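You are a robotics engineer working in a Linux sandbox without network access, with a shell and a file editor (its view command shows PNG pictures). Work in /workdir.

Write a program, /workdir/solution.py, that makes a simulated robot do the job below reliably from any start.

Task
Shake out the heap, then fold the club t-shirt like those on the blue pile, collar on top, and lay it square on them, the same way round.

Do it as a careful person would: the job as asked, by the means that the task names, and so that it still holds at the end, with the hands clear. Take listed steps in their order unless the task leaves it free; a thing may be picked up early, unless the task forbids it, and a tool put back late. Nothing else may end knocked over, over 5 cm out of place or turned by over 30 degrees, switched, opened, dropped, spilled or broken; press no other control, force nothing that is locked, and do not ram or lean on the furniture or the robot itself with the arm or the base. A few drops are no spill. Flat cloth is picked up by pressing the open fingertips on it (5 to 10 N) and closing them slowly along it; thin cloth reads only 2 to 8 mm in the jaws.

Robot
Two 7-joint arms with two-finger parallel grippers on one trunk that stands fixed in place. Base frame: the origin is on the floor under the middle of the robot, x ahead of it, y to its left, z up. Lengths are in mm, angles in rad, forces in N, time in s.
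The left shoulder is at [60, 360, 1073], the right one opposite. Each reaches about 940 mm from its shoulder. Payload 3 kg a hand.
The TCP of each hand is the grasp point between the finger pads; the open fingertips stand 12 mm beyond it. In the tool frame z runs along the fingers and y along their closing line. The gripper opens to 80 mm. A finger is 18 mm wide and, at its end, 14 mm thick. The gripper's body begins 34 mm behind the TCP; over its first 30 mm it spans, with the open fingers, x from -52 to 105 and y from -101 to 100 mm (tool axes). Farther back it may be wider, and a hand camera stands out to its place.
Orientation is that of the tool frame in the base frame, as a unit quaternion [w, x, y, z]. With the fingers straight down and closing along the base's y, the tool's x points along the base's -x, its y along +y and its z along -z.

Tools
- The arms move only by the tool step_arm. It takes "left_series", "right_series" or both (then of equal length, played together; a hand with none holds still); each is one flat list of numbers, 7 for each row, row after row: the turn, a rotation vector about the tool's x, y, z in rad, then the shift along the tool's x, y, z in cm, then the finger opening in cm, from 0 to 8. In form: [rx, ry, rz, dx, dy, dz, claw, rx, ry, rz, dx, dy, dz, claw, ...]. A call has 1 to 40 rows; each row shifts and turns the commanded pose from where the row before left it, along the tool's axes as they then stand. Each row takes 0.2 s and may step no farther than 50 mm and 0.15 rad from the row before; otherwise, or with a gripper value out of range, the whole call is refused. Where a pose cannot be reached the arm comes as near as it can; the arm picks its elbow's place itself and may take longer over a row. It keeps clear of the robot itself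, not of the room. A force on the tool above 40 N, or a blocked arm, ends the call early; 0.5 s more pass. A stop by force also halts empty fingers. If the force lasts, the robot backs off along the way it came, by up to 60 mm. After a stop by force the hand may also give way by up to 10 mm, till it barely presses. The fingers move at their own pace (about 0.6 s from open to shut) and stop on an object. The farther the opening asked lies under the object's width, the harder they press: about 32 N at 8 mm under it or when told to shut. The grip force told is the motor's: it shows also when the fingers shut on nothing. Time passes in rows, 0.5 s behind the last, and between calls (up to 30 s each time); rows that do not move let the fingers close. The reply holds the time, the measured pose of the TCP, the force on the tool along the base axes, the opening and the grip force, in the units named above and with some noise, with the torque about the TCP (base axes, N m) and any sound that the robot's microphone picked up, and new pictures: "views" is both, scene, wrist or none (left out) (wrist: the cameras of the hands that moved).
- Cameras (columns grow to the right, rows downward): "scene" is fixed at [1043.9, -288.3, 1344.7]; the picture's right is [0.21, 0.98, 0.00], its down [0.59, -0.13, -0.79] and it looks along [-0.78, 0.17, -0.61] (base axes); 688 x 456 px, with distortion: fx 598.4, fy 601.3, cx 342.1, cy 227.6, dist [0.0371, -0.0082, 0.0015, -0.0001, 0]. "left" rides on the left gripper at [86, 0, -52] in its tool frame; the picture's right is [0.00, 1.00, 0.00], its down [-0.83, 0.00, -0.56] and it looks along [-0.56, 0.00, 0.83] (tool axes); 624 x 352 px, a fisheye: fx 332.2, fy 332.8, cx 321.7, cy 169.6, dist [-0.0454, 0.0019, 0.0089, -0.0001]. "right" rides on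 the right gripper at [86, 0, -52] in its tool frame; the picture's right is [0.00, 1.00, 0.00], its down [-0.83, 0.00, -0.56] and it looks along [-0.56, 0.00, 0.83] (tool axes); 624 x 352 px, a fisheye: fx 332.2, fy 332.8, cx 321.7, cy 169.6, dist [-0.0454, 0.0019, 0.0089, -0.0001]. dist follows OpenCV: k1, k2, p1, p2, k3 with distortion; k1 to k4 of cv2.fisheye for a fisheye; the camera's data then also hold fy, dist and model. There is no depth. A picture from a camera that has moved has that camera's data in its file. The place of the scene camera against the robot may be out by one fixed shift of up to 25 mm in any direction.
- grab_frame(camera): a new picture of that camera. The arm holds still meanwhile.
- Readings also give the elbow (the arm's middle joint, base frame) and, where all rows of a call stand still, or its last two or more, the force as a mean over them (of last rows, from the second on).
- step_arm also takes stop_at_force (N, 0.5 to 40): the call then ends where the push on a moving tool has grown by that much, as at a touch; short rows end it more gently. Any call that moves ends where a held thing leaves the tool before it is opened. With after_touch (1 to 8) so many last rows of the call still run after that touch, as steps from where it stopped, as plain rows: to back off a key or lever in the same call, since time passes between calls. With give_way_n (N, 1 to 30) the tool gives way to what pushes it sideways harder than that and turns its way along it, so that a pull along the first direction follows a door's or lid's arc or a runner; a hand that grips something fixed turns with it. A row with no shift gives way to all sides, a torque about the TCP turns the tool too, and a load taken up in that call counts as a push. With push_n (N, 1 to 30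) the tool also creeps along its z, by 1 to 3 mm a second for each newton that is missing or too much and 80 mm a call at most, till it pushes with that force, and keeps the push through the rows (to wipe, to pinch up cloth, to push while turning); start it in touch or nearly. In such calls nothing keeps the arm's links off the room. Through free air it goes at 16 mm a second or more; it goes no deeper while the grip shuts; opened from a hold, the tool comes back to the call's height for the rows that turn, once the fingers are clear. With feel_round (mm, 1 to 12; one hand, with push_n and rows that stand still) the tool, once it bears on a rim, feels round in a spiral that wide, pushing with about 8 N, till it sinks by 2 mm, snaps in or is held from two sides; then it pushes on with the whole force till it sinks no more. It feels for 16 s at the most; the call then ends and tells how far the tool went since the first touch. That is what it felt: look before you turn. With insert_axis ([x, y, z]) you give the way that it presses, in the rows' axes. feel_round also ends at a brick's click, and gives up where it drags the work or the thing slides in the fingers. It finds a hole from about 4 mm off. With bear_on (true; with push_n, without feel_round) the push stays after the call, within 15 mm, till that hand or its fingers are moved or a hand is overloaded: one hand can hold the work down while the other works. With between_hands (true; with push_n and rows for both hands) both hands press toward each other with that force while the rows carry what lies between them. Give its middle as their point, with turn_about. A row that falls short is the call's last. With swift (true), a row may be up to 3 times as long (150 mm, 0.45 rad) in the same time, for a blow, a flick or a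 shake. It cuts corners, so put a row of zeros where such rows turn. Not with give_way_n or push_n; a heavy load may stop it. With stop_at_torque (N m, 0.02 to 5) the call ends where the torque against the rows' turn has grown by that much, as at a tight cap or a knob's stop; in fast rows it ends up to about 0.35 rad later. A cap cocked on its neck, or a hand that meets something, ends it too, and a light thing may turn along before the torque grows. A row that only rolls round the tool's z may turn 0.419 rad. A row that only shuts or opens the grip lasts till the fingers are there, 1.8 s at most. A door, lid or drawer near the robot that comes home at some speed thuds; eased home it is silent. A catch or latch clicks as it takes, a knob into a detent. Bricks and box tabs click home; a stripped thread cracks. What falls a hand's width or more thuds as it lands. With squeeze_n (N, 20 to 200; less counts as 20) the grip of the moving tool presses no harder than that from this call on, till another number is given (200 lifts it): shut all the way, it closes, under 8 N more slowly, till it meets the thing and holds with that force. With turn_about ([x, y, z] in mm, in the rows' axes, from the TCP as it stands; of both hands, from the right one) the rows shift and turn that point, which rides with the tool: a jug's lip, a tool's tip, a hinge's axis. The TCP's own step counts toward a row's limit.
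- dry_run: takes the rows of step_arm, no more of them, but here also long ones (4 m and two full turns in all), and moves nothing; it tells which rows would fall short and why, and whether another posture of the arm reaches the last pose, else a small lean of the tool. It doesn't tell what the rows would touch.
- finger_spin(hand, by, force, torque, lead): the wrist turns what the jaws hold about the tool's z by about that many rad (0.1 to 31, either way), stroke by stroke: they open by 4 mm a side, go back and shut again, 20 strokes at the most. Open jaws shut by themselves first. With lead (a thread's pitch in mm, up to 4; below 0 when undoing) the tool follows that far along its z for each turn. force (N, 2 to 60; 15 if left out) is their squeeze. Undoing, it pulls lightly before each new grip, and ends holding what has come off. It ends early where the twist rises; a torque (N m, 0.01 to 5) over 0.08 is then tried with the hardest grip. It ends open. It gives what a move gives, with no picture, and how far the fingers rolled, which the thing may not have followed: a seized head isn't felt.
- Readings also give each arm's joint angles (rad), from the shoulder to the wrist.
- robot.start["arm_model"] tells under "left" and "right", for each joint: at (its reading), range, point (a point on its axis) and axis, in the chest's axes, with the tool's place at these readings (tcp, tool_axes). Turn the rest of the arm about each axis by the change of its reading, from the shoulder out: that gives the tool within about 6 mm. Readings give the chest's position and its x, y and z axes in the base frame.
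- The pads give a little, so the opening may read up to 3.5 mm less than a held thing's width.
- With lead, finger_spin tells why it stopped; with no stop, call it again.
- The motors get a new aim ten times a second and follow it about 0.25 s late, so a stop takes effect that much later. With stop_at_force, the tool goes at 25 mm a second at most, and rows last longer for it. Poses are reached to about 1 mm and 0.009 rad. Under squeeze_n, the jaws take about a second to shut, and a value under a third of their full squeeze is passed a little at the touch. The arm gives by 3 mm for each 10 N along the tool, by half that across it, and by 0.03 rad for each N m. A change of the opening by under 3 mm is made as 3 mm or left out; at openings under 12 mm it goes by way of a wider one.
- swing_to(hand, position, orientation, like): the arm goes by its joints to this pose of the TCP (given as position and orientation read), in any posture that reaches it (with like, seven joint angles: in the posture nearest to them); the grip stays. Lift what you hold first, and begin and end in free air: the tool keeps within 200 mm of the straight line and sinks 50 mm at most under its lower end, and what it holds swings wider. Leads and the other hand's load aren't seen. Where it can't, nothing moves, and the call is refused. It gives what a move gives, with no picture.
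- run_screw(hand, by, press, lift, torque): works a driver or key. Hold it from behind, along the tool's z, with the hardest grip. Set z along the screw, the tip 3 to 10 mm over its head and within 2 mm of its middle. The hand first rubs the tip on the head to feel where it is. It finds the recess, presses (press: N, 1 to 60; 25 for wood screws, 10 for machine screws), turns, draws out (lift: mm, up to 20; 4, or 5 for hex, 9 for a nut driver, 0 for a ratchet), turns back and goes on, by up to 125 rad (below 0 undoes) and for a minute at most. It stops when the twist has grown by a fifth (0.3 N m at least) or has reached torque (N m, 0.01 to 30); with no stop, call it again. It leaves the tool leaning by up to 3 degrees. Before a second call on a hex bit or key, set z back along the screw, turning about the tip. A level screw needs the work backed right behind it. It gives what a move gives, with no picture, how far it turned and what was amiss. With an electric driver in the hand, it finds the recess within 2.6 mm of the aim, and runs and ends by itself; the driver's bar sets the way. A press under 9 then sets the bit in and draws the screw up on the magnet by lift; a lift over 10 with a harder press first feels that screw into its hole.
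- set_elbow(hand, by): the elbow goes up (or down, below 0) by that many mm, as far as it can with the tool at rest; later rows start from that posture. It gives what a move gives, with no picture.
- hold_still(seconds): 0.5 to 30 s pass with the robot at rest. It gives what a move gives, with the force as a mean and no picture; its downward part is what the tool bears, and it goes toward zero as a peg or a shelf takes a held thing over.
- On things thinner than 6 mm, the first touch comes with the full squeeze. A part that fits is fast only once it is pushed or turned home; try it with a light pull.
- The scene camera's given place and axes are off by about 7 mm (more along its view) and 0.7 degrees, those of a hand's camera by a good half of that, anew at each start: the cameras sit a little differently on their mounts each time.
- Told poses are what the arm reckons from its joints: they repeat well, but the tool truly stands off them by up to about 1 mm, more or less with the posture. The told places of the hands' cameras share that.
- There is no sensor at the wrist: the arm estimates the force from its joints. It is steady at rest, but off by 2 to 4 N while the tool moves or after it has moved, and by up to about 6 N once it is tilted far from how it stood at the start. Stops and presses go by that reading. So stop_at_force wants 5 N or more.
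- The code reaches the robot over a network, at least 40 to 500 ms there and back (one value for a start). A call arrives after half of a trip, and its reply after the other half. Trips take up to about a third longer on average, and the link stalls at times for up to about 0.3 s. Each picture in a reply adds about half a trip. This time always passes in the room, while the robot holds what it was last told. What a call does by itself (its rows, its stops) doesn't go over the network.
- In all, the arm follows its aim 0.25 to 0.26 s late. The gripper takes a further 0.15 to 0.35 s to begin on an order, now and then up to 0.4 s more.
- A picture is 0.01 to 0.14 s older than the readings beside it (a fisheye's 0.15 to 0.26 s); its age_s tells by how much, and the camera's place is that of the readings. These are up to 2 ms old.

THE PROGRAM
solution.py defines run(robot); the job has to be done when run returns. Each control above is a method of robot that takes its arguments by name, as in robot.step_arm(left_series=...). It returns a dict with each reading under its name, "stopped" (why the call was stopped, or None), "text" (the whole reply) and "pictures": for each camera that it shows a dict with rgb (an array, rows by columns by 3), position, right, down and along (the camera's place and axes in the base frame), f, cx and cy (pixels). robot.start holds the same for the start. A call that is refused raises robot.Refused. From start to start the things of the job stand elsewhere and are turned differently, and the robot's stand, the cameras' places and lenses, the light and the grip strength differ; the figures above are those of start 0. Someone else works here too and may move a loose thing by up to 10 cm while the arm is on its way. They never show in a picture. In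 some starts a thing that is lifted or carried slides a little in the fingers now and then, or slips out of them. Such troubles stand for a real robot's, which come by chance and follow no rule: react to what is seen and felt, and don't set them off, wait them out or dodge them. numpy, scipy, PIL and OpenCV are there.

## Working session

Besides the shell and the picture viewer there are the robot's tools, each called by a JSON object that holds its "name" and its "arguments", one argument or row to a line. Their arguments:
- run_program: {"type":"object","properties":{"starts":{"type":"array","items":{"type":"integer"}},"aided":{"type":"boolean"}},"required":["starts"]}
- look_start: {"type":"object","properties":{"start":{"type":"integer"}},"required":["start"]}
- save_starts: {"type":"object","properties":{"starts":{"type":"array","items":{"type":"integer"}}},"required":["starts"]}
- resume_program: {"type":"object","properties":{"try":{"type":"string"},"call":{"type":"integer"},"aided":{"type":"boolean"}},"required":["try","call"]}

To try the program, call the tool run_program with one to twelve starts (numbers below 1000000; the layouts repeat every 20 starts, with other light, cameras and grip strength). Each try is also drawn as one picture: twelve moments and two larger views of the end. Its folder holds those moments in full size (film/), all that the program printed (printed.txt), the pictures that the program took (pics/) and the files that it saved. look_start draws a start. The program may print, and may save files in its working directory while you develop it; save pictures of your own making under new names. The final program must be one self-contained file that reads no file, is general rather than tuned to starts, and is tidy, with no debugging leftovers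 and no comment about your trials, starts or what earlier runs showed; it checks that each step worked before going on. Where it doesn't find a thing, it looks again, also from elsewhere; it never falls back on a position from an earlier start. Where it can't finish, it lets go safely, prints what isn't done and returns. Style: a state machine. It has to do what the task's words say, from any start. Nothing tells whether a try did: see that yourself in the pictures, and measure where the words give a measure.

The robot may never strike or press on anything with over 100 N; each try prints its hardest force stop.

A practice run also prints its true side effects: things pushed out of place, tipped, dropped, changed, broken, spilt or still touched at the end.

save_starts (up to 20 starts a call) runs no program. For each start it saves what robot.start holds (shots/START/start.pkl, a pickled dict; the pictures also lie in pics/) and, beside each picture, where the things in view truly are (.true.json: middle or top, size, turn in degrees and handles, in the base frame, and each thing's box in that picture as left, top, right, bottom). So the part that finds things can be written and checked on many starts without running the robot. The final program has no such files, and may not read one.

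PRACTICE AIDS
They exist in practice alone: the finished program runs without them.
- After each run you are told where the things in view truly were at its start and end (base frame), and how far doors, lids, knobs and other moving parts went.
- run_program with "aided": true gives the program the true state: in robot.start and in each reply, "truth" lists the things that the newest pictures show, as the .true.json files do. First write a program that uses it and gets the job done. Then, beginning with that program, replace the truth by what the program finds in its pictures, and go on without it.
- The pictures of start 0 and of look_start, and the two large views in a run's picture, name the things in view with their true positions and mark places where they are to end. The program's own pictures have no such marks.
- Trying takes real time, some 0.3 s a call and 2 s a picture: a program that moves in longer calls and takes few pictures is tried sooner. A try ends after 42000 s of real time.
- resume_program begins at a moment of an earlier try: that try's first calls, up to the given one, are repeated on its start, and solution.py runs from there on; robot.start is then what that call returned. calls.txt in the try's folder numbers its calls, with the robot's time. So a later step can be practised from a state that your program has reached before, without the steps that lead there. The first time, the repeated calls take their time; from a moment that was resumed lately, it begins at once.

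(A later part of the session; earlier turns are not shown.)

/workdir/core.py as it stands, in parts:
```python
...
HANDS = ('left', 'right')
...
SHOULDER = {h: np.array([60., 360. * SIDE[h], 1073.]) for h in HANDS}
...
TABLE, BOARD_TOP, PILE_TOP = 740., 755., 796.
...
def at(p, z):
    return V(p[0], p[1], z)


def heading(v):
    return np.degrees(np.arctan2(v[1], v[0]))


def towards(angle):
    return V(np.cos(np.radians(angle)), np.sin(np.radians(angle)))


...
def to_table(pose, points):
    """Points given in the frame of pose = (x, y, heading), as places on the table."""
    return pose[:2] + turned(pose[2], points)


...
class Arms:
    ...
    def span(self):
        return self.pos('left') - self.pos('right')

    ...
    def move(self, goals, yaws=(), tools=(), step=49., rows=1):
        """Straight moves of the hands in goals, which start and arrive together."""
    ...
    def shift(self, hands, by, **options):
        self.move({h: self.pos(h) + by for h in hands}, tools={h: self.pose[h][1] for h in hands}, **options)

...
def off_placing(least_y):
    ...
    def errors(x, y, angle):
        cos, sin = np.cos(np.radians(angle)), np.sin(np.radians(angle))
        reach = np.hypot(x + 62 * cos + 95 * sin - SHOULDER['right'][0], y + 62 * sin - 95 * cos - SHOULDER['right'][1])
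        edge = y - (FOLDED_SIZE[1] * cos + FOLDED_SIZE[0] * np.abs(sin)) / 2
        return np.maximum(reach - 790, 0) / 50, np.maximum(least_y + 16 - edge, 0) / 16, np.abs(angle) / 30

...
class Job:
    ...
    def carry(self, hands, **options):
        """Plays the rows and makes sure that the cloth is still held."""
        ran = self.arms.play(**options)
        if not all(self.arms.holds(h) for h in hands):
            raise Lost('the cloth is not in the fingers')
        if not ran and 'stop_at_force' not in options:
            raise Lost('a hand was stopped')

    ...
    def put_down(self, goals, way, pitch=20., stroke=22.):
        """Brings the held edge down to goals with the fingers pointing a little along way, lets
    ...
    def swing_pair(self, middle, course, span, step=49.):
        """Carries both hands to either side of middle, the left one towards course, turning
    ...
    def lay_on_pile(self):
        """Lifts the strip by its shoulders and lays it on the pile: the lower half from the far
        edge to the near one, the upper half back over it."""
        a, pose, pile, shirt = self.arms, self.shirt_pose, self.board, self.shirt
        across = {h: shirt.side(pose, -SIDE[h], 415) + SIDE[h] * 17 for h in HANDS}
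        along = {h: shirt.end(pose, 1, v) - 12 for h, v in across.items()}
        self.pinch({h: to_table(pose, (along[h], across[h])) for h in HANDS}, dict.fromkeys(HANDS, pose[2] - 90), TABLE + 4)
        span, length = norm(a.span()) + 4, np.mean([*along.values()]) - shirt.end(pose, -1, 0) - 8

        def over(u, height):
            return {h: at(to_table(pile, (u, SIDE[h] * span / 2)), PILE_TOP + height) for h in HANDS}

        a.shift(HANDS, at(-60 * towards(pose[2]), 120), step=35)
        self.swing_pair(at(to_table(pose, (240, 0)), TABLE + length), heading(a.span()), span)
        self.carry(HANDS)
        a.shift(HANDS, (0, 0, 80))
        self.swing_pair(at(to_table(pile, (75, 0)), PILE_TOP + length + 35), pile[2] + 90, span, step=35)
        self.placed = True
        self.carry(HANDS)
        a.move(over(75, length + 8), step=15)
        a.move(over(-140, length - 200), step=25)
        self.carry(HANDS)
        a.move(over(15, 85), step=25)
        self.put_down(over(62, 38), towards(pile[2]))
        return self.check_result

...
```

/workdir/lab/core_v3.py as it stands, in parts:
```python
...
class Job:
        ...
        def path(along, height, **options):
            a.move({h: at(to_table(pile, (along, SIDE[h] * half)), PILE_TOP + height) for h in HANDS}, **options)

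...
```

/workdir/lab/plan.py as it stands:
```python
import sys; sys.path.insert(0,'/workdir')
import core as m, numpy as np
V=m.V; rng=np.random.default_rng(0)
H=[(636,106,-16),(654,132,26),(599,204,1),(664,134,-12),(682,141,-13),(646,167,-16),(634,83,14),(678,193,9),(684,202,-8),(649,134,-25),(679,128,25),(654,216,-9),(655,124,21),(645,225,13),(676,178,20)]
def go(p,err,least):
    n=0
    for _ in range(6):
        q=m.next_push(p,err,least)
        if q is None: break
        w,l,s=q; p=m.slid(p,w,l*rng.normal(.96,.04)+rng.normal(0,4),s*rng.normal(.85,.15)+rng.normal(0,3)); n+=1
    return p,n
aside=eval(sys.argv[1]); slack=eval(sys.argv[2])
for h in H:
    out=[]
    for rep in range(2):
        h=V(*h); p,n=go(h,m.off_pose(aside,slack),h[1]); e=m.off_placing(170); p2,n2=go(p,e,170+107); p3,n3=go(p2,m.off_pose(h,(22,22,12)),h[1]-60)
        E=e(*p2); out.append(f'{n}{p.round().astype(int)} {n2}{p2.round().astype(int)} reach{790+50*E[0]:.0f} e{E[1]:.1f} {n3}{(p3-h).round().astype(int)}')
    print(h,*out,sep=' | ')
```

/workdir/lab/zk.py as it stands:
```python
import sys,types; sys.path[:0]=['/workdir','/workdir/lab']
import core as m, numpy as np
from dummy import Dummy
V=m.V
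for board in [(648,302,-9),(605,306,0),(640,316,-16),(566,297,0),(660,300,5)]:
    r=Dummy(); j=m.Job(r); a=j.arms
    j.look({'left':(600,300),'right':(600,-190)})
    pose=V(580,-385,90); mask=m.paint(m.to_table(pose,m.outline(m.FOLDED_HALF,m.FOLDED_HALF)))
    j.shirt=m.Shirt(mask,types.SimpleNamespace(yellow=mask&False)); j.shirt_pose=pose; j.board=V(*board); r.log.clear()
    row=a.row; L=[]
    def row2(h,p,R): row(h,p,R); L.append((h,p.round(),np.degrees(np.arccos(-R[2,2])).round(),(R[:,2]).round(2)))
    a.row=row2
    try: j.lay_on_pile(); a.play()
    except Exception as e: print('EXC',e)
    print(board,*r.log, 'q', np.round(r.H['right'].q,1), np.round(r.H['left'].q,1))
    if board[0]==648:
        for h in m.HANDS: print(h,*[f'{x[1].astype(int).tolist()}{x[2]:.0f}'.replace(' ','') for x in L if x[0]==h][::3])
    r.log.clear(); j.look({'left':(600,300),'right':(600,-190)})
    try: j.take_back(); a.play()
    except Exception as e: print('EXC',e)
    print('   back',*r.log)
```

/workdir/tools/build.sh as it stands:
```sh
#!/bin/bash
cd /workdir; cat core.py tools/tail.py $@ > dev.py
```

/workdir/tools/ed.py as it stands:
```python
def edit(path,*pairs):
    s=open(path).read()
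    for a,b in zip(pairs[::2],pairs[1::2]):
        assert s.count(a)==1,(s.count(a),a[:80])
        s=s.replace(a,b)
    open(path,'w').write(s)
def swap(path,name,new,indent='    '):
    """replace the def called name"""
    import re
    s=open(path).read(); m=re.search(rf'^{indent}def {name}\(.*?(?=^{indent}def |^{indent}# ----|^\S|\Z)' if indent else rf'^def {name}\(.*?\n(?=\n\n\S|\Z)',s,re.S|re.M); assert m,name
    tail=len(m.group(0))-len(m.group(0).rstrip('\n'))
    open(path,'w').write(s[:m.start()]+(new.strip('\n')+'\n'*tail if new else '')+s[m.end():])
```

View /workdir/view/a.png

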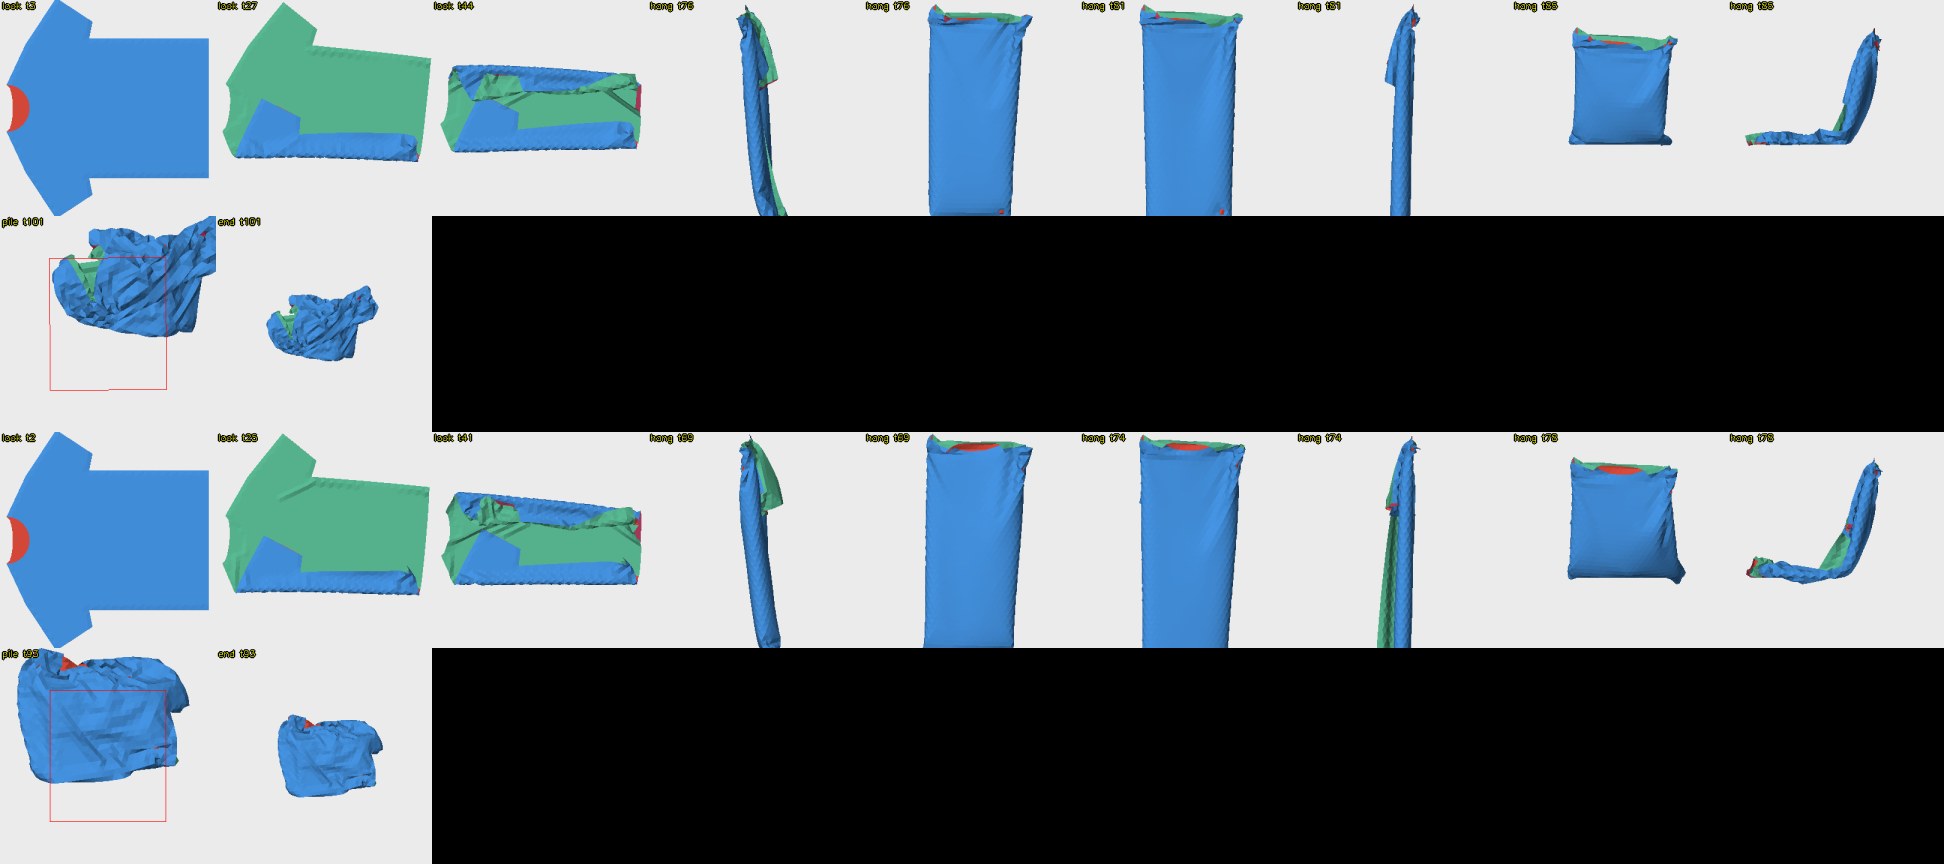

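```bash
cd /workdir; grep -v swing runs/011_start1/printed.txt | cut -c1-190 | sed -n 38,110p; cat tools/tops.py
```

```text
  fit [ 629. -275.   55.] down share 0.48
  holds [126,hem,True,left] [126,hem,True,right] [201,shoulder,True,right] [206,shoulder,False,right] [{l:[550,-197],r:[775,-358]}]
 #25 pinch n15 127+6.5 l[549,-197,775]e2 g3.0 q-0.6,0.9 r[774,-360,775]e2 g3.5 q0.3,0.8 
 #26 hang n14 131+0.6 l[479,76,1240]e1 g3.0 q0.2,1.5 r[479,-187,1239]e2 g3.5 q-0.1,1.5 
 #27 hang n8 133+0.7 l[478,106,1240]e89 g3.0 q0.2,1.5 r[478,-214,1240]e91 g3.5 q-0.1,1.5 in row 3 (left hand): the force on the tool changed by as much
 #28 shake n10 136+0.6 l[477,98,1241]e1 g3.0 q0.2,1.5 r[478,-208,1240]e1 g3.5 q0.0,1.5 
 #29 put_down n22 141+1.5 l[833,98,764]e1 g3.0 q-0.8,0.7 r[833,-208,765]e2 g3.5 q-0.1,0.4 
== spread -> spread t141 r2766
 #30 look n19 146+1.2 l[540,31,1212]e1 g79.9 q-0.0,1.7 r[540,-232,1213]e2 g79.9 q0.1,1.6 
  own [[855,-195,769],[851,80,760],[497,130,763],[521,-211,758],[412,-65,731]] 0.87
  fit [856. -50. 182.] up share 0.88
  check lies_open False [2, 21, 0, 5, 21, -88] (22, 22, 20, 22, 45, 40)
  holds []
== spread -> begin_again t146 r2919
== begin_again -> hang_from_tip t146 r2919
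 #31 pinch n19 154+3.7 l[487,138,774]e1 g4.6 q-0.6,0.4 r[400,-371,1120]e1 g79.9 q-0.0,1.3 
 #32 hang_from n16 158+0.9 l[630,-110,1371]e1 g4.6 q-0.4,1.1 
 #33 shake n9 161+1.0 l[629,-111,1372]e2 g4.6 q-0.4,1.1 
 #34 hang_from n25 166+0.6 l[800,200,830]e1 g4.6 q-0.6,1.1 
== hang_from_tip -> stretch_ends t166 r3302
 #35 look n7 169+0.8 r[540,-181,1212]e1 g79.9 q0.1,1.6 
  own [[628,-272,742],[702,-102,748],[805,188,831],[563,-116,749],[700,77,742]] 0.31
 #36 pinch n17 178+6.0 l[801,200,830]e1 g4.6 q-0.6,1.1 r[610,-255,774]e2 g5.1 q0.0,0.4 
 #37 hang n10 181+0.8 l[480,131,1130]e1 g4.6 q0.3,1.2 r[479,-351,1130]e1 g5.1 q-0.0,1.2 
 #38 hang n4 184+2.2 l[481,177,1130]e8 g4.6 q0.3,1.2 r[480,-398,1130]e7 g5.1 q-0.1,1.2 in row 4 (left hand): the force on the tool changed by as much
 #39 shake n10 186+0.6 l[479,170,1131]e2 g4.6 q0.3,1.2 r[479,-390,1130]e1 g5.1 q-0.0,1.2 
 #40 put_down n19 191+0.8 l[775,169,766]e2 g4.6 q-1.0,0.5 r[774,-392,765]e2 g5.1 q0.1,0.2 
== stretch_ends -> spread t191 r4364
 #41 look n16 195+1.2 l[539,31,1213]e2 g79.9 q-0.1,1.7 r[540,-231,1213]e2 g79.7 q0.0,1.6 
  own [[791,-414,745],[587,-167,741],[839,115,741],[494,-202,748],[623,47,742]] 0.56
  fit [ 908. -309.  130.] down share 0.49
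  holds [33,sleeve,True,right] [68,shoulder,True,right] [73,shoulder,False,right] [103,sleeve,False,right] [{r:[781,-395],l:[509,-202]}]
 #42 pinch n16 201+2.3 l[508,-200,774]e2 g3.2 q-0.7,0.9 r[780,-396,774]e2 g3.5 q0.1,0.8 
 #43 hang n14 205+1.5 l[479,105,1276]e1 g3.0 q-0.4,1.7 r[481,-215,1276]e2 g3.5 q-0.0,1.6 
 #44 hang n7 208+1.5 l[480,145,1277]e50 g3.0 q-0.5,1.7 r[480,-254,1275]e51 g3.5 q-0.0,1.6 in row 4 (left hand): the force on the tool changed by as much
 #45 shake n10 211+0.6 l[480,138,1276]e1 g3.0 q-0.5,1.7 r[479,-247,1276]e2 g3.5 q-0.0,1.6 
 #46 put_down n23 216+0.6 l[843,135,763]e3 g3.2 q-1.1,0.7 r[799,-247,766]e2 g3.5 q-0.1,0.3 
== spread -> spread t216 r5107
 #47 look n19 221+1.2 l[539,30,1211]e2 g79.7 q-0.2,1.7 r[539,-231,1213]e1 g79.9 q0.1,1.6 
  own [[833,-262,755],[505,-277,750],[416,45,686],[871,45,749],[622,167,742]] 0.87
  fit [ 653. -277.   90.] down share 0.88
  holds [52,shoulder,True,right] [57,shoulder,False,right] [57,sleeve,True,right] [72,shoulder,False,right] [{r:[507,-260],l:[509,122]}]
 #48 pinch n16 232+7.7 l[509,122,772]e2 g3.2 q-1.0,0.6 r[507,-262,774]e1 g3.0 q-0.0,0.2 
 #49 hang n9 234+0.6 l[480,129,1193]e2 g3.2 q-0.4,1.5 r[480,-240,1196]e1 g3.0 q0.0,1.4 
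 #50 hang n5 237+2.0 l[479,175,1194]e20 g3.2 q-0.5,1.5 r[479,-285,1196]e20 g3.0 q-0.0,1.4 in row 5 (left hand): the force on the tool changed by as much
 #51 shake n10 240+0.6 l[479,168,1194]e1 g3.2 q-0.5,1.5 r[478,-278,1196]e1 g3.0 q0.0,1.4 
 #52 put_down n22 245+0.7 l[840,167,764]e1 g3.2 q-1.0,0.7 r[840,-279,764]e1 g3.0 q-0.0,0.4 
== spread -> spread t245 r5836
 #53 look n18 250+1.2 l[539,31,1211]e2 g79.4 q-0.1,1.7 r[540,-231,1212]e1 g79.9 q0.1,1.6 
  own [[539,-241,748],[851,-280,757],[727,85,750],[488,124,748],[763,206,742]] 0.81
  fit [ 705. -259.   85.] up share 0.82
  check lies_open False [37, 7, 8, 56, 27, -5] (22, 22, 20, 22, 45, 40)
  holds [24,shoulder,False,right] [63,sleeve,True,right] [63,sleeve,False,right] [89,shoulder,True,right] [{r:[559,-233],l:[598,155]}]
 #54 pinch n17 260+7.1 l[598,156,773]e1 g3.2 q-0.9,0.7 r[560,-235,773]e3 g3.8 q0.1,0.3 
 #55 hang n10 263+0.6 l[679,80,1195]e2 g3.2 q-0.5,1.6 r[680,-299,1195]e1 g3.8 q0.0,1.4 
 #56 hang n5 265+1.1 l[679,102,1194]e38 g3.2 q-0.5,1.6 r[680,-322,1194]e38 g3.8 q0.0,1.4 in row 3 (left hand): the force on the tool changed by as much
 #57 shake n10 268+1.1 l[679,95,1194]e1 g3.2 q-0.5,1.6 r[680,-316,1194]e1 g3.8 q0.0,1.4 
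 #58 put_down n24 274+0.8 l[471,95,764]e1 g3.0 q-0.6,0.9 r[471,-316,764]e2 g3.8 q0.2,0.7 
== spread -> spread t274 r6426
 #59 look n17 278+1.3 l[540,32,1213]e2 g79.7 q-0.2,1.7 r[539,-231,1213]e1 g79.9 q0.0,1.6 
  own [[438,-323,742],[762,-325,742],[867,45,748],[526,45,741],[609,152,742]] 0.91
  fit [ 596. -311.   89.] up share 0.92
  check lies_open True [6, 19, 5, 7, 12, -1] (22, 22, 20, 22, 45, 40)
== spread -> fold_first_side t278 r6472
 #60 pinch n17 288+6.2 l[731,106,774]e1 g4.1 q-0.9,1.0 r[700,-304,774]e2 g4.6 q0.3,0.6 
 #61 put_down n29 294+0.7 l[470,80,764]e1 g3.8 q-0.8,1.0 r[470,-335,764]e2 g3.2 q0.2,0.7 
== fold_first_side -> fold_other_side t294 r6779
 #62 look n17 299+1.0 l[539,32,1212]e2 g79.7 q-0.2,1.7 r[539,-231,1212]e1 g79.9 q0.0,1.6 
  own [[709,-369,742],[509,-348,748],[596,43,753],[819,-2,742],[568,117,742]] 0.77
  check fold_other_side True [3, -10, 3, 6, 19, 9, 4] (14, 22, 20, 20, 22, 22, 26)
 #63 pinch n18 309+6.5 l[779,-12,776]e0 g3.8 q-0.9,0.8 r[687,-352,773]e2 g3.2 q0.5,0.6 
 #64 put_down n11 313+1.5 l[568,-3,771]e1 g3.8 q-0.9,0.8 r[562,-348,771]e2 g3.2 q0.5,0.4 
== fold_other_side -> bring_pile t313 r7074
import sys,glob,os; sys.path.insert(0,'/workdir/tools')
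from geo import *; from mont import mont
def tops(run,s=2.0,x0=370,x1=1000,y0=-420,y1=340,z=743):
    out=[]; d=run+'/pics' if os.path.isdir(run+'/pics') else run
    for n in sorted({os.path.basename(f)[:3] for f in glob.glob(d+'/???_*.png')}):
        C=[load(f) for f in (f'{d}/{n}_left.png',f'{d}/{n}_right.png') if os.path.exists(f)]
        C=[c for c in C if abs(c['position'][2]-1280)<12 and abs(c['along'][2]+.92)<.02 and c['position'][1]<100]
        if not C: continue
        X,Y=np.meshgrid(np.arange(x1,x0,-s),np.arange(y1,y0,-s),indexing='ij'); acc=0; W=1e-9
        for c in C:
            uv=project(c,np.stack([X,Y,np.full_like(X,z)],-1)); u,v=uv[...,0],uv[...,1]; a=np.abs(u-c['cx'])
            w=((u>1)&(u<622)&(v>1)&(v<350))*np.where((v>228)&(a>80)&(a<160+.9*(v-228)),1e-4,1)*np.exp(-a/25)*1e6
            acc=acc+ortho(c,z,x0,x1,y0,y1,s)*w[...,None]; W=W+w
        out.append((n,grid((acc/W[...,None]).astype(np.uint8),x1,y1,s)))
    return out
if __name__=='__main__':
    A=[a for a in sys.argv[1:] if '=' not in a]; K=dict(a.split('=') for a in sys.argv[1:] if '=' in a)
    T=[(r[-7:]+' '+t[0],t[1]) for r in A for t in tops(r,float(K.get('s',2.5))) if int(K.get('a',0))<=int(t[0])<=int(K.get('b',999))]
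    mont([t[1] for t in T],'/workdir/view/a.png',int(K.get('c',5)),1,[t[0] for t in T])
```

```bash
cd /workdir; python3 - <<'E'
import sys; sys.path.insert(0,'tools')
from ed import *
edit('core.py',"to_table(pose, (240, 0)), TABLE + length)","to_table(pose, (320, 0)), TABLE + length)",
"at(to_table(pile, (75, 0)), PILE_TOP + length + 35)","at(to_table(pile, (98, 0)), PILE_TOP + length + 35)",
"a.move(over(75, length + 8), step=15)","a.move(over(98, length + 6), step=15)",
"a.move(over(-140, length - 200), step=25)","a.move(over(-132, length - 213), step=25)",
"self.put_down(over(62, 38), towards(pile[2]))","self.put_down(over(80, 38), towards(pile[2]))",
"x + 62 * cos + 95 * sin - SHOULDER['right'][0], y + 62 * sin - 95 * cos - SHOULDER['right'][1])","x + 80 * cos + 95 * sin - SHOULDER['right'][0], y + 80 * sin - 95 * cos - SHOULDER['right'][1])",
"np.maximum(reach - 790, 0) / 50","np.maximum(reach - 805, 0) / 45")
E
python3 lab/zk.py 2>/dev/null | grep -v 'back'; python3 lab/plan.py "m.BOARD_ASIDE" "(45,28,15)"; grep -n -i 'shelf' sim/fake.py | cut -c1-260
```

```text
(648, 302, -9) [n18 cl27@9 LOW748] [n11 cl35@9] [n18 cl-14@1 SHORT51] [n15 cl22@12] [n13 cl12@10] [n5 cl23@0] q [ 0.9  1.  -0.3  1.1 -0.1  0.4 -0.5] [-0.   0.5  0.   1.8  0.1  0.4  1.3]
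left [529,288,1172]10 [589,252,1049]5 [649,216,927]1 [669,143,853]0 [669,74,816]0 [669,74,756]0 [669,59,808]0 [669,14,898]0 [670,-20,1023]0 [671,-54,1148]5 [671,-65,1270]12 [698,30,1271]12 [721,123,1272]13 [738,213,1274]12 [750,300,1277]12 [757,361,1280]13 [759,377,1252]10 [707,385,1201]nan [654,393,1151]0 [602,401,1100]0 [549,410,1050]0 [564,407,999]0 [613,400,949]0 [661,392,898]0 [713,384,855]11 [741,379,834]20 [765,376,885]20
right [507,-173,1172]10 [500,-123,1051]5 [493,-73,929]1 [491,5,856]6 [491,74,819]24 [491,74,759]24 [491,59,811]23 [491,14,901]24 [490,-20,1025]23 [489,-54,1149]26 [489,-65,1270]32 [528,-19,1271]30 [570,28,1272]28 [620,79,1274]25 [676,139,1277]33 [719,185,1280]53 [731,197,1252]56 [678,205,1201]37 [626,213,1151]23 [573,222,1100]19 [521,230,1050]18 [536,228,999]18 [584,220,949]18 [632,212,898]18 [684,204,855]24 [713,200,834]37 [737,196,885]41
(605, 306, 0) [n18 cl27@9 LOW748] [n11 cl35@9] [n19 cl-14@1 SHORT51] [n15 cl22@8] [n13 cl19@11] [n5 cl21@3] q [ 0.9  1.  -0.3  1.1  0.1  0.4 -0.7] [-0.   0.4 -0.   2.1  0.1  0.3  1.4]
(640, 316, -16) [n18 cl27@9 LOW748] [n11 cl35@9] [n18 cl-14@1 SHORT51] [n15 cl23@12] [n12 cl18@10] [n5 cl21@3] q [ 0.9  1.  -0.3  1.1 -0.1  0.5 -0.3] [-0.1  0.5  0.   1.8  0.2  0.5  1.1]
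(566, 297, 0) [n18 cl27@9 LOW748] [n11 cl35@9] [n18 cl-14@1 SHORT51] [n15 cl24@14] [n12 cl23@11] [n5 cl23@0] q [ 0.9  0.9 -0.2  1.3  0.2  0.5 -0.8] [ 0.   0.3 -0.1  2.2  0.1  0.3  1.4]
(660, 300, 5) [n18 cl27@9 LOW748] [n11 cl35@9] [n20 cl-14@1 SHORT51] [n15 cl23@11] [n13 cl22@2] [n5 cl30@1 SHORT30] q [ 0.9  1.3 -0.4  0.8 -0.   0.1 -0.6] [ 0.   0.5 -0.1  1.9  0.   0.4  1.6]
[636. 106. -16.] | 2[588 389   5] 1[592 310   1] reach831 e0.0 2[ 8 20  1] | 2[607 404   4] 1[604 318  -8] reach825 e0.0 2[-8 15  4]
[654. 132.  26.] | 1[573 386   9] 1[582 301   3] reach822 e0.0 2[-15  -8   3] | 1[562 400  12] 1[564 320  -8] reach795 e0.0 2[-20   4   1]
[599. 204.   1.] | 1[602 399  -3] 1[599 312  -2] reach831 e0.0 1[-6  6 -6] | 1[590 386   5] 1[597 296   5] reach835 e0.5 1[ 4 10  2]
[664. 134. -12.] | 2[641 412  10] 2[646 293  -3] reach853 e0.5 2[ 0 14  2] | 3[621 404  10] 1[624 311  -6] reach842 e0.0 2[2 3 2]
[682. 141. -13.] | 3[655 411   7] 1[649 325 -15] reach851 e0.0 2[-5  9 -7] | 2[618 406  11] 2[623 308  -7] reach835 e0.0 2[ 3 11 -4]
[646. 167. -16.] | 2[620 387  13] 2[632 290  -3] reach840 e0.6 2[11 10  3] | 2[615 392  12] 1[620 302  -6] reach832 e0.2 2[17  7 -2]
[634.  83.  14.] | 2[570 396   0] 1[577 302   8] reach830 e0.4 2[ 1 -5  4] | 2[589 385  11] 1[599 296   2] reach828 e0.0 2[ 8 16  5]
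[678. 193.   9.] | 2[601 401  10] 1[605 325  -4] reach840 e0.0 2[10 -2 -2] | 2[616 415  -4] 1[602 329 -15] reach815 e0.0 2[-1  1  2]
[684. 202.  -8.] | 3[647 415   9] 1[644 313 -13] reach841 e0.4 2[-13  -2  -6] | 2[628 404  13] 2[643 296   0] reach861 e0.0 2[2 7 1]
[649. 134. -25.] | 2[637 409   8] 1[636 315  -9] reach848 e0.0 2[-4  7  4] | 2[658 411  10] 1[658 311  -9] reach863 e0.0 2[8 9 9]
[679. 128.  25.] | 2[578 409  12] 1[589 319   2] reach839 e0.0 2[-1 11 -1] | 1[583 411  12] 1[581 325 -16] reach794 e0.0 3[ -1 -10  -6]
[654. 216.  -9.] | 2[635 398  11] 1[635 309 -10] reach841 e0.2 2[-7  4  4] | 2[636 408   9] 2[636 301  -5] reach846 e0.2 2[-14 -11   1]
[655. 124.  21.] | 1[581 406   8] 1[577 322 -15] reach792 e0.0 3[13  4 -8] | 1[587 397   7] 1[587 313  -8] reach808 e0.0 2[ -5 -10  -5]
[645. 225.  13.] | 1[604 396  14] 1[610 305  -6] reach825 e0.1 2[ 1 -7 -7] | 1[605 392  14] 1[612 308  -5] reach832 e0.0 2[ 3 -1 -2]
[676. 178.  20.] | 2[605 394  12] 1[610 307  -4] reach831 e0.0 2[-8  2  1] | 2[606 405   8] 2[608 303  -6] reach822 e0.2 2[-12   8   0]
146:                if (b[:,1]-b[:,3]).min()<-560 or (b[:,1]+b[:,3]).max()>760: s.say(f'shelf {h} call {s.calls+1}',f'row {k}')
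```

```bash
cd /workdir; python3 - <<'E'
import sys; sys.path.insert(0,'tools')
from ed import *
edit('core.py',"""        self.swing_pair(at(to_table(pose, (320, 0)), TABLE + length), heading(a.span()), span)
        self.carry(HANDS)
        a.shift(HANDS, (0, 0, 80))
""","""        self.swing_pair(at(to_table(pose, (300, 0)), TABLE + length + 70), heading(a.span()), span, step=40)
        self.carry(HANDS)
""")
E
python3 lab/zk.py 2>/dev/null | grep -v 'back'
```

```text
(648, 302, -9) [n18 cl27@9 LOW748] [n14 cl27@13] [n16 cl23@9] [n15 cl22@12] [n13 cl12@10] [n5 cl23@0] q [ 0.9  1.1 -0.3  1.1 -0.1  0.4 -0.5] [-0.   0.5  0.   1.8  0.1  0.4  1.3]
left [529,288,1172]10 [589,252,1049]5 [649,216,927]1 [669,143,853]0 [669,74,816]0 [669,74,756]0 [669,59,808]0 [669,14,898]0 [670,-16,1007]0 [670,-45,1115]2 [671,-75,1224]17 [689,-19,1261]18 [716,80,1262]14 [732,174,1267]11 [747,267,1272]11 [755,341,1278]12 [759,377,1266]12 [724,382,1218]1 [672,390,1168]0 [619,399,1117]0 [567,407,1067]0 [548,410,1016]0 [596,402,965]0 [645,395,915]0 [695,387,868]6 [741,379,834]20 [763,376,840]20
right [507,-173,1172]10 [500,-123,1051]5 [493,-73,929]1 [491,5,856]6 [491,74,819]24 [491,74,759]24 [491,59,811]23 [491,14,901]24 [490,-16,1008]23 [490,-45,1116]24 [489,-75,1224]36 [515,-52,1261]35 [554,-2,1262]28 [603,53,1267]25 [657,113,1272]27 [706,169,1278]46 [731,197,1266]58 [696,202,1218]43 [643,211,1168]27 [591,219,1117]20 [538,227,1067]17 [520,230,1016]18 [568,223,965]18 [616,215,915]18 [666,207,868]21 [713,200,834]37 [735,196,840]44
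(605, 306, 0) [n18 cl27@9 LOW748] [n14 cl27@13] [n17 cl23@9] [n15 cl22@8] [n13 cl19@11] [n5 cl21@3] q [ 0.9  1.  -0.3  1.1  0.1  0.4 -0.7] [-0.   0.4 -0.   2.1  0.1  0.3  1.4]
(640, 316, -16) [n18 cl27@9 LOW748] [n14 cl27@13] [n16 cl24@8] [n15 cl23@12] [n12 cl18@10] [n5 cl21@3] q [ 0.9  1.  -0.3  1.1 -0.1  0.5 -0.3] [-0.1  0.5  0.   1.8  0.2  0.5  1.1]
(566, 297, 0) [n18 cl27@9 LOW748] [n14 cl27@13] [n17 cl22@10] [n15 cl24@14] [n12 cl23@11] [n5 cl23@0] q [ 0.9  0.9 -0.2  1.3  0.2  0.5 -0.8] [ 0.   0.3 -0.1  2.2  0.1  0.3  1.4]
(660, 300, 5) [n18 cl27@9 LOW748] [n14 cl27@13] [n19 cl23@9] [n15 cl23@11] [n13 cl22@2] [n5 cl30@1 SHORT30] q [ 0.9  1.3 -0.4  0.8 -0.   0.1 -0.6] [ 0.   0.5 -0.1  1.9  0.   0.4  1.6]
```

```bash
cd /workdir; tools/build.sh; cp dev.py solution.py; python3 -c "import solution"; cp core.py lab/core_v9b.py
```

```text
(no output)
```

{"name": "run_program", "arguments": {
  "starts": [7,9],
  "aided": true
}}

```text
start 7: the program ran to its end; ended at 310 s after 67 calls; force stops 0; side effects: none; picture: runs/017_start7/film.png
truly, at the start (base frame, mm): club t-shirt middle [621.0, -220.0, 775.0], its own corners (two of the hem, then the upper outer ends) [[702.0, -225.0, 742.0], [626.0, -243.0, 741.0], [604.0, -122.0, 741.0], [682.0, -293.0, 743.0]], the middle of its top edge [530.0, -167.0, 741.0], 17% lying open; parts box middle [461.0, -677.0, 972.0], turned -177.0 degrees; parts box middle [452.0, -683.0, 1012.0], turned -177.0 degrees; parts box middle [462.0, -685.0, 1060.0], turned -174.0 degrees; parts box middle [458.0, -678.0, 1120.0], turned 178.0 degrees; parts box middle [455.0, -681.0, 1172.0], turned 180.0 degrees; parts box middle [689.0, -678.0, 1002.0], turned -179.0 degrees; parts box middle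 [685.0, -681.0, 1050.0], turned -178.0 degrees; parts box middle [682.0, -683.0, 967.0], turned -180.0 degrees; folded club t-shirt middle [681.0, 192.0, 786.0], turned -79.0 degrees; parts box middle [697.0, -682.0, 1110.0], turned -178.0 degrees; folded club t-shirt middle [680.0, 202.0, 765.0], turned -82.0 degrees; shirt board middle [678.0, 193.0, 747.0], turned -81.0 degrees
truly, at the end (base frame, mm): club t-shirt middle [700.0, 178.0, 811.0], its own corners (two of the hem, then the upper outer ends) [[802.0, 198.0, 792.0], [805.0, 173.0, 799.0], [715.0, 181.0, 804.0], [618.0, 257.0, 816.0]], the middle of its top edge [776.0, 226.0, 832.0], 24% lying open; folded club t-shirt middle [678.0, 192.0, 786.0], turned -84.0 degrees
48],[812,-42,745],[590,87,742]] 0.81
  check fold_other_side False [2, 29, 24, 9, 6, 4, 2] (14, 22, 20, 20, 22, 22, 26)
 #48 pinch n18 231+2.9 l[779,-8,776]e4 g3.0 q0.3,-0.4,0.7 r[712,-378,773]e2 g3.2 q-0.1,0.1,0.6 
 #49 put_down n11 234+0.8 l[602,0,772]e3 g3.0 q0.4,-0.4,0.7 r[583,-372,771]e2 g3.2 q-0.1,0.1,0.4 
== fold_other_side -> bring_pile t234 r3987
 #50 look n18 238+1.2 l[539,31,1213]e1 g79.9 q0.5,0.0,1.7 r[539,-230,1212]e1 g79.7 q0.0,0.1,1.6 
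  swing right [-0.03 -0.08  0.26  1.77  0.06  1.64  0.23]
  own [[565,-375,758],[525,-375,746],[572,6,746],[653,-18,762],[590,85,742]] 0.52
  check bring_pile True [4, 24] (20, 28)
 #52 look n9 243+1.1 l[532,389,1215]e2 g79.9 q0.1,0.0,1.6 r[510,-189,1212]e1 g79.7 q0.3,0.1,1.6 
  board [626. 388.   8.] []
 #53 push n20 248+1.2 l[637,458,833]e4 g79.9 q0.1,0.5,0.7 r[400,-369,1120]e1 g79.7 q0.1,0.0,1.3 
 #54 push n2 253+4.0 l[625,549,833]e4 g79.9 q0.0,0.5,0.8 
 #55 push n9 255+0.8 l[670,455,833]e4 g79.9 q0.1,0.4,0.9 
 #56 look n14 259+0.8 l[534,298,1215]e3 g79.9 q0.3,0.1,1.6 r[510,-189,1212]e1 g79.7 q0.3,0.1,1.6 
  board [627. 297.  -7.] []
== bring_pile -> lay_on_pile t259 r4169
 #57 pinch n18 265+2.8 l[642,79,780]e3 g1.9 q0.3,-0.3,0.6 r[472,49,783]e1 g3.0 q-0.2,-1.1,0.1 
 #58 lay_on_pi n14 269+0.8 l[644,-71,1249]e2 g1.9 q0.4,-0.2,1.4 r[470,-100,1249]e2 g3.0 q-0.1,-0.3,0.9 
 #59 lay_on_pi n16 273+0.8 l[734,372,1273]e4 g1.9 q0.1,-0.0,1.6 r[714,198,1270]e1 g3.0 q-0.1,0.1,0.6 
 #60 lay_on_pi n15 277+0.8 l[506,403,1024]e4 g1.9 q0.0,0.0,0.9 r[486,227,1022]e1 g3.0 q-0.0,0.2,0.8 
 #61 put_down n13 280+0.9 l[717,377,838]e5 g1.9 q0.1,0.0,0.2 r[696,200,835]e2 g3.0 q-0.3,0.2,0.3 
== lay_on_pile -> check_result t280 r4592
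 #62 look n20 286+1.6 l[536,297,1216]e3 g79.9 q0.2,0.0,1.6 r[510,-189,1214]e2 g79.9 q-0.4,0.0,1.6 
  swing right [ 0.07 -0.14  0.25  1.83  0.09  1.63  0.3 ]
  board [624. 292.  -8.] []
  check check_result False [29, 10, 31, 2] (25, 25, 30, 30)
== check_result -> return_pile t288 r4683
 #64 push n29 295+0.9 l[631,347,865]e5 g79.9 q0.1,0.7,1.0 r[400,-370,1121]e1 g79.9 q0.0,0.0,1.3 
 #65 look n15 299+0.8 l[518,186,1215]e3 g79.9 q0.3,0.1,1.6 r[509,-190,1212]e1 g79.9 q0.2,0.1,1.6 
  board [609. 186.  -7.] []
 #66 push n29 306+1.2 l[399,450,1124]e4 g79.9 q-0.1,-0.0,1.2 r[506,113,858]e3 g79.9 q0.4,-1.0,0.5 
 #67 look n13 309+1.0 l[590,187,1215]e3 g79.9 q0.3,0.0,1.7 r[510,-189,1212]e1 g79.9 q0.4,0.1,1.6 
  board [669. 187.   5.] []
  check return_pile True [0, 0, 0] (1.6, 1.6, 2)
== return_pile -> None t309 r4792

start 9: the program crashed; ended at 451 s after 100 calls; force stops 1, the hardest at 45 N; side effects: shirt board was pushed out of place; club tee is still touched; picture: runs/017_start9/film.png
truly, at the start (base frame, mm): club t-shirt middle [639.0, -200.0, 775.0], its own corners (two of the hem, then the upper outer ends) [[558.0, -196.0, 742.0], [634.0, -177.0, 741.0], [655.0, -298.0, 741.0], [578.0, -127.0, 743.0]], the middle of its top edge [730.0, -253.0, 741.0], 17% lying open; folded club t-shirt middle [651.0, 132.0, 786.0], turned -113.0 degrees; folded club t-shirt middle [650.0, 140.0, 765.0], turned -116.0 degrees; shirt board middle [649.0, 134.0, 747.0], turned -115.0 degrees; parts box middle [452.0, -683.0, 1012.0], turned -178.0 degrees; parts box middle [461.0, -677.0, 972.0], turned -177.0 degrees; parts box middle [685.0, -681.0, 1050.0], turned -178.0 degrees; parts box middle [689.0, -678.0, 1002.0], turned -179.0 degrees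; parts box middle [682.0, -684.0, 967.0], turned -180.0 degrees
truly, at the end (base frame, mm): club t-shirt middle [605.0, -113.0, 1082.0], its own corners (two of the hem, then the upper outer ends) [[655.0, -104.0, 1373.0], [667.0, -92.0, 1117.0], [537.0, -123.0, 853.0], [672.0, -147.0, 1006.0]], the middle of its top edge [578.0, -44.0, 900.0], 8% lying open; folded club t-shirt middle [624.0, 390.0, 786.0], turned -89.0 degrees; folded club t-shirt middle [621.0, 393.0, 765.0], turned -91.0 degrees; shirt board middle [621.0, 391.0, 747.0], turned -90.0 degrees
,-0.1,1.8 
  swing left [0.42 0.36 0.31 1.21 0.02 1.73 0.72]
  own [[814,-426,829],[685,-230,790],[479,-48,745],[629,-120,744],[511,-67,757]] 0.3
 #91 pinch n14 417+5.9 l[503,-63,774]e1 g5.8 q0.3,-0.3,0.6 r[798,-423,830]e3 g6.5 q-0.4,0.4,1.0 
 #92 hang n11 420+0.9 l[481,117,1129]e1 g5.8 q0.4,0.1,1.2 r[480,-337,1130]e1 g6.5 q-0.5,-0.3,1.2 
 #93 hang n5 423+2.0 l[481,161,1129]e24 g3.7 q0.3,0.1,1.2 r[480,-382,1130]e23 g6.8 q-0.6,-0.3,1.3 in row 4 (right hand): the force on the tool changed by as muc
 #94 shake n10 426+0.3 l[453,153,1119]e30 g3.7 q0.3,0.1,1.2 r[454,-374,1120]e28 g6.5 q-0.5,-0.3,1.2 in row 3 (right hand): the arm was blocked; the commanded pose
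Trying again: a hand was stopped
 #95 lay_down n19 430+1.0 l[529,154,799]e1 g3.7 q0.2,-0.3,0.4 r[530,-375,801]e2 g6.5 q-0.4,0.4,0.4 
 #96 lay_down n3 432+1.4 l[529,154,889]e1 g39.8 q0.3,-0.1,0.6 r[531,-374,891]e1 g39.4 q-0.6,0.1,0.6 
== clear_table -> spread t432 r7165
 #97 look n12 436+1.0 l[540,30,1212]e1 g79.6 q0.4,0.0,1.7 r[539,-229,1212]e1 g79.6 q-0.6,0.0,1.6 
  swing right [ 0.01 -0.08  0.23  1.77  0.06  1.64  0.23]
  own [[537,-393,746],[505,-207,742],[500,154,761],[663,-98,741],[542,111,772]] 0.33
  fit [658. 133. 266.] down share 0.29
  holds [201,shoulder,False,left] [246,shoulder,True,left] [293,sleeve,True,left] [328,sleeve,False,left] [{l:[510,132],r:[509,-289]}]
== spread -> begin_again t439 r7177
== begin_again -> hang_from_tip t439 r7177
 #99 pinch n26 447+2.8 l[400,450,1121]e1 g79.6 q-0.1,-0.1,1.2 r[532,-371,774]e2 g5.4 q0.1,-0.1,0.3 
 #100 hang_from n16 451+1.0 r[632,-110,1369]e2 g5.1 q0.3,-0.1,1.7 
Traceback (most recent call last):
  File "solution.py", line 1163, in run
    Job(robot).run()
    ~~~~~~~~~~~~~~^^
  File "solution.py", line 1153, in run
    state = state()
  File "solution.py", line 1187, in g
    r = f(self, *a, **k); L = self.arms.reply if cls is Job else None
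  File "solution.py", line 966, in hang_from_tip
    self.carry([hand])
    ~~~~~~~~~~^^^^^^^^
  File "solution.py", line 786, in carry
    ran = self.arms.play(**options)
  File "solution.py", line 1178, in _noisy_play
    if L['t'] > _LIMIT + _noisy_play.t0: raise SystemError('practice limit')
                                         ^^^^^^^^^^^^^^^^^^^^^^^^^^^^^^^^^^^
SystemError: practice limit
```

```bash
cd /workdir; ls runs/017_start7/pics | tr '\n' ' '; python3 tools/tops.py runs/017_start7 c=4
```

```text
000_left.json 000_left.png 000_right.json 000_right.png 000_scene.json 000_scene.png 001_left.json 001_left.png 001_right.json 001_right.png 005_left.json 005_left.png 005_right.json 005_right.png 010_left.json 010_left.png 010_right.json 010_right.png 011_left.json 011_left.png 011_right.json 011_right.png 019_left.json 019_left.png 019_right.json 019_right.png 028_right.json 028_right.png 037_left.json 037_left.png 037_right.json 037_right.png 046_left.json 046_left.png 046_right.json 046_right.png 054_left.json 054_left.png 054_right.json 054_right.png 063_left.json 063_left.png 063_right.json 063_right.png 069_left.json 069_left.png 069_right.json 069_right.png 073_left.json 073_left.png 073_right.json 073_right.png 076_left.json 076_left.png 076_right.json 076_right.png 081_left.json 081_left.png 081_right.json 081_right.png 088_left.json 088_left.png 088_right.json 088_right.png 092_left.json 092_left.png 092_right.json 092_right.png 095_left.json 095_left.png 095_right.json 095_right.png 
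```

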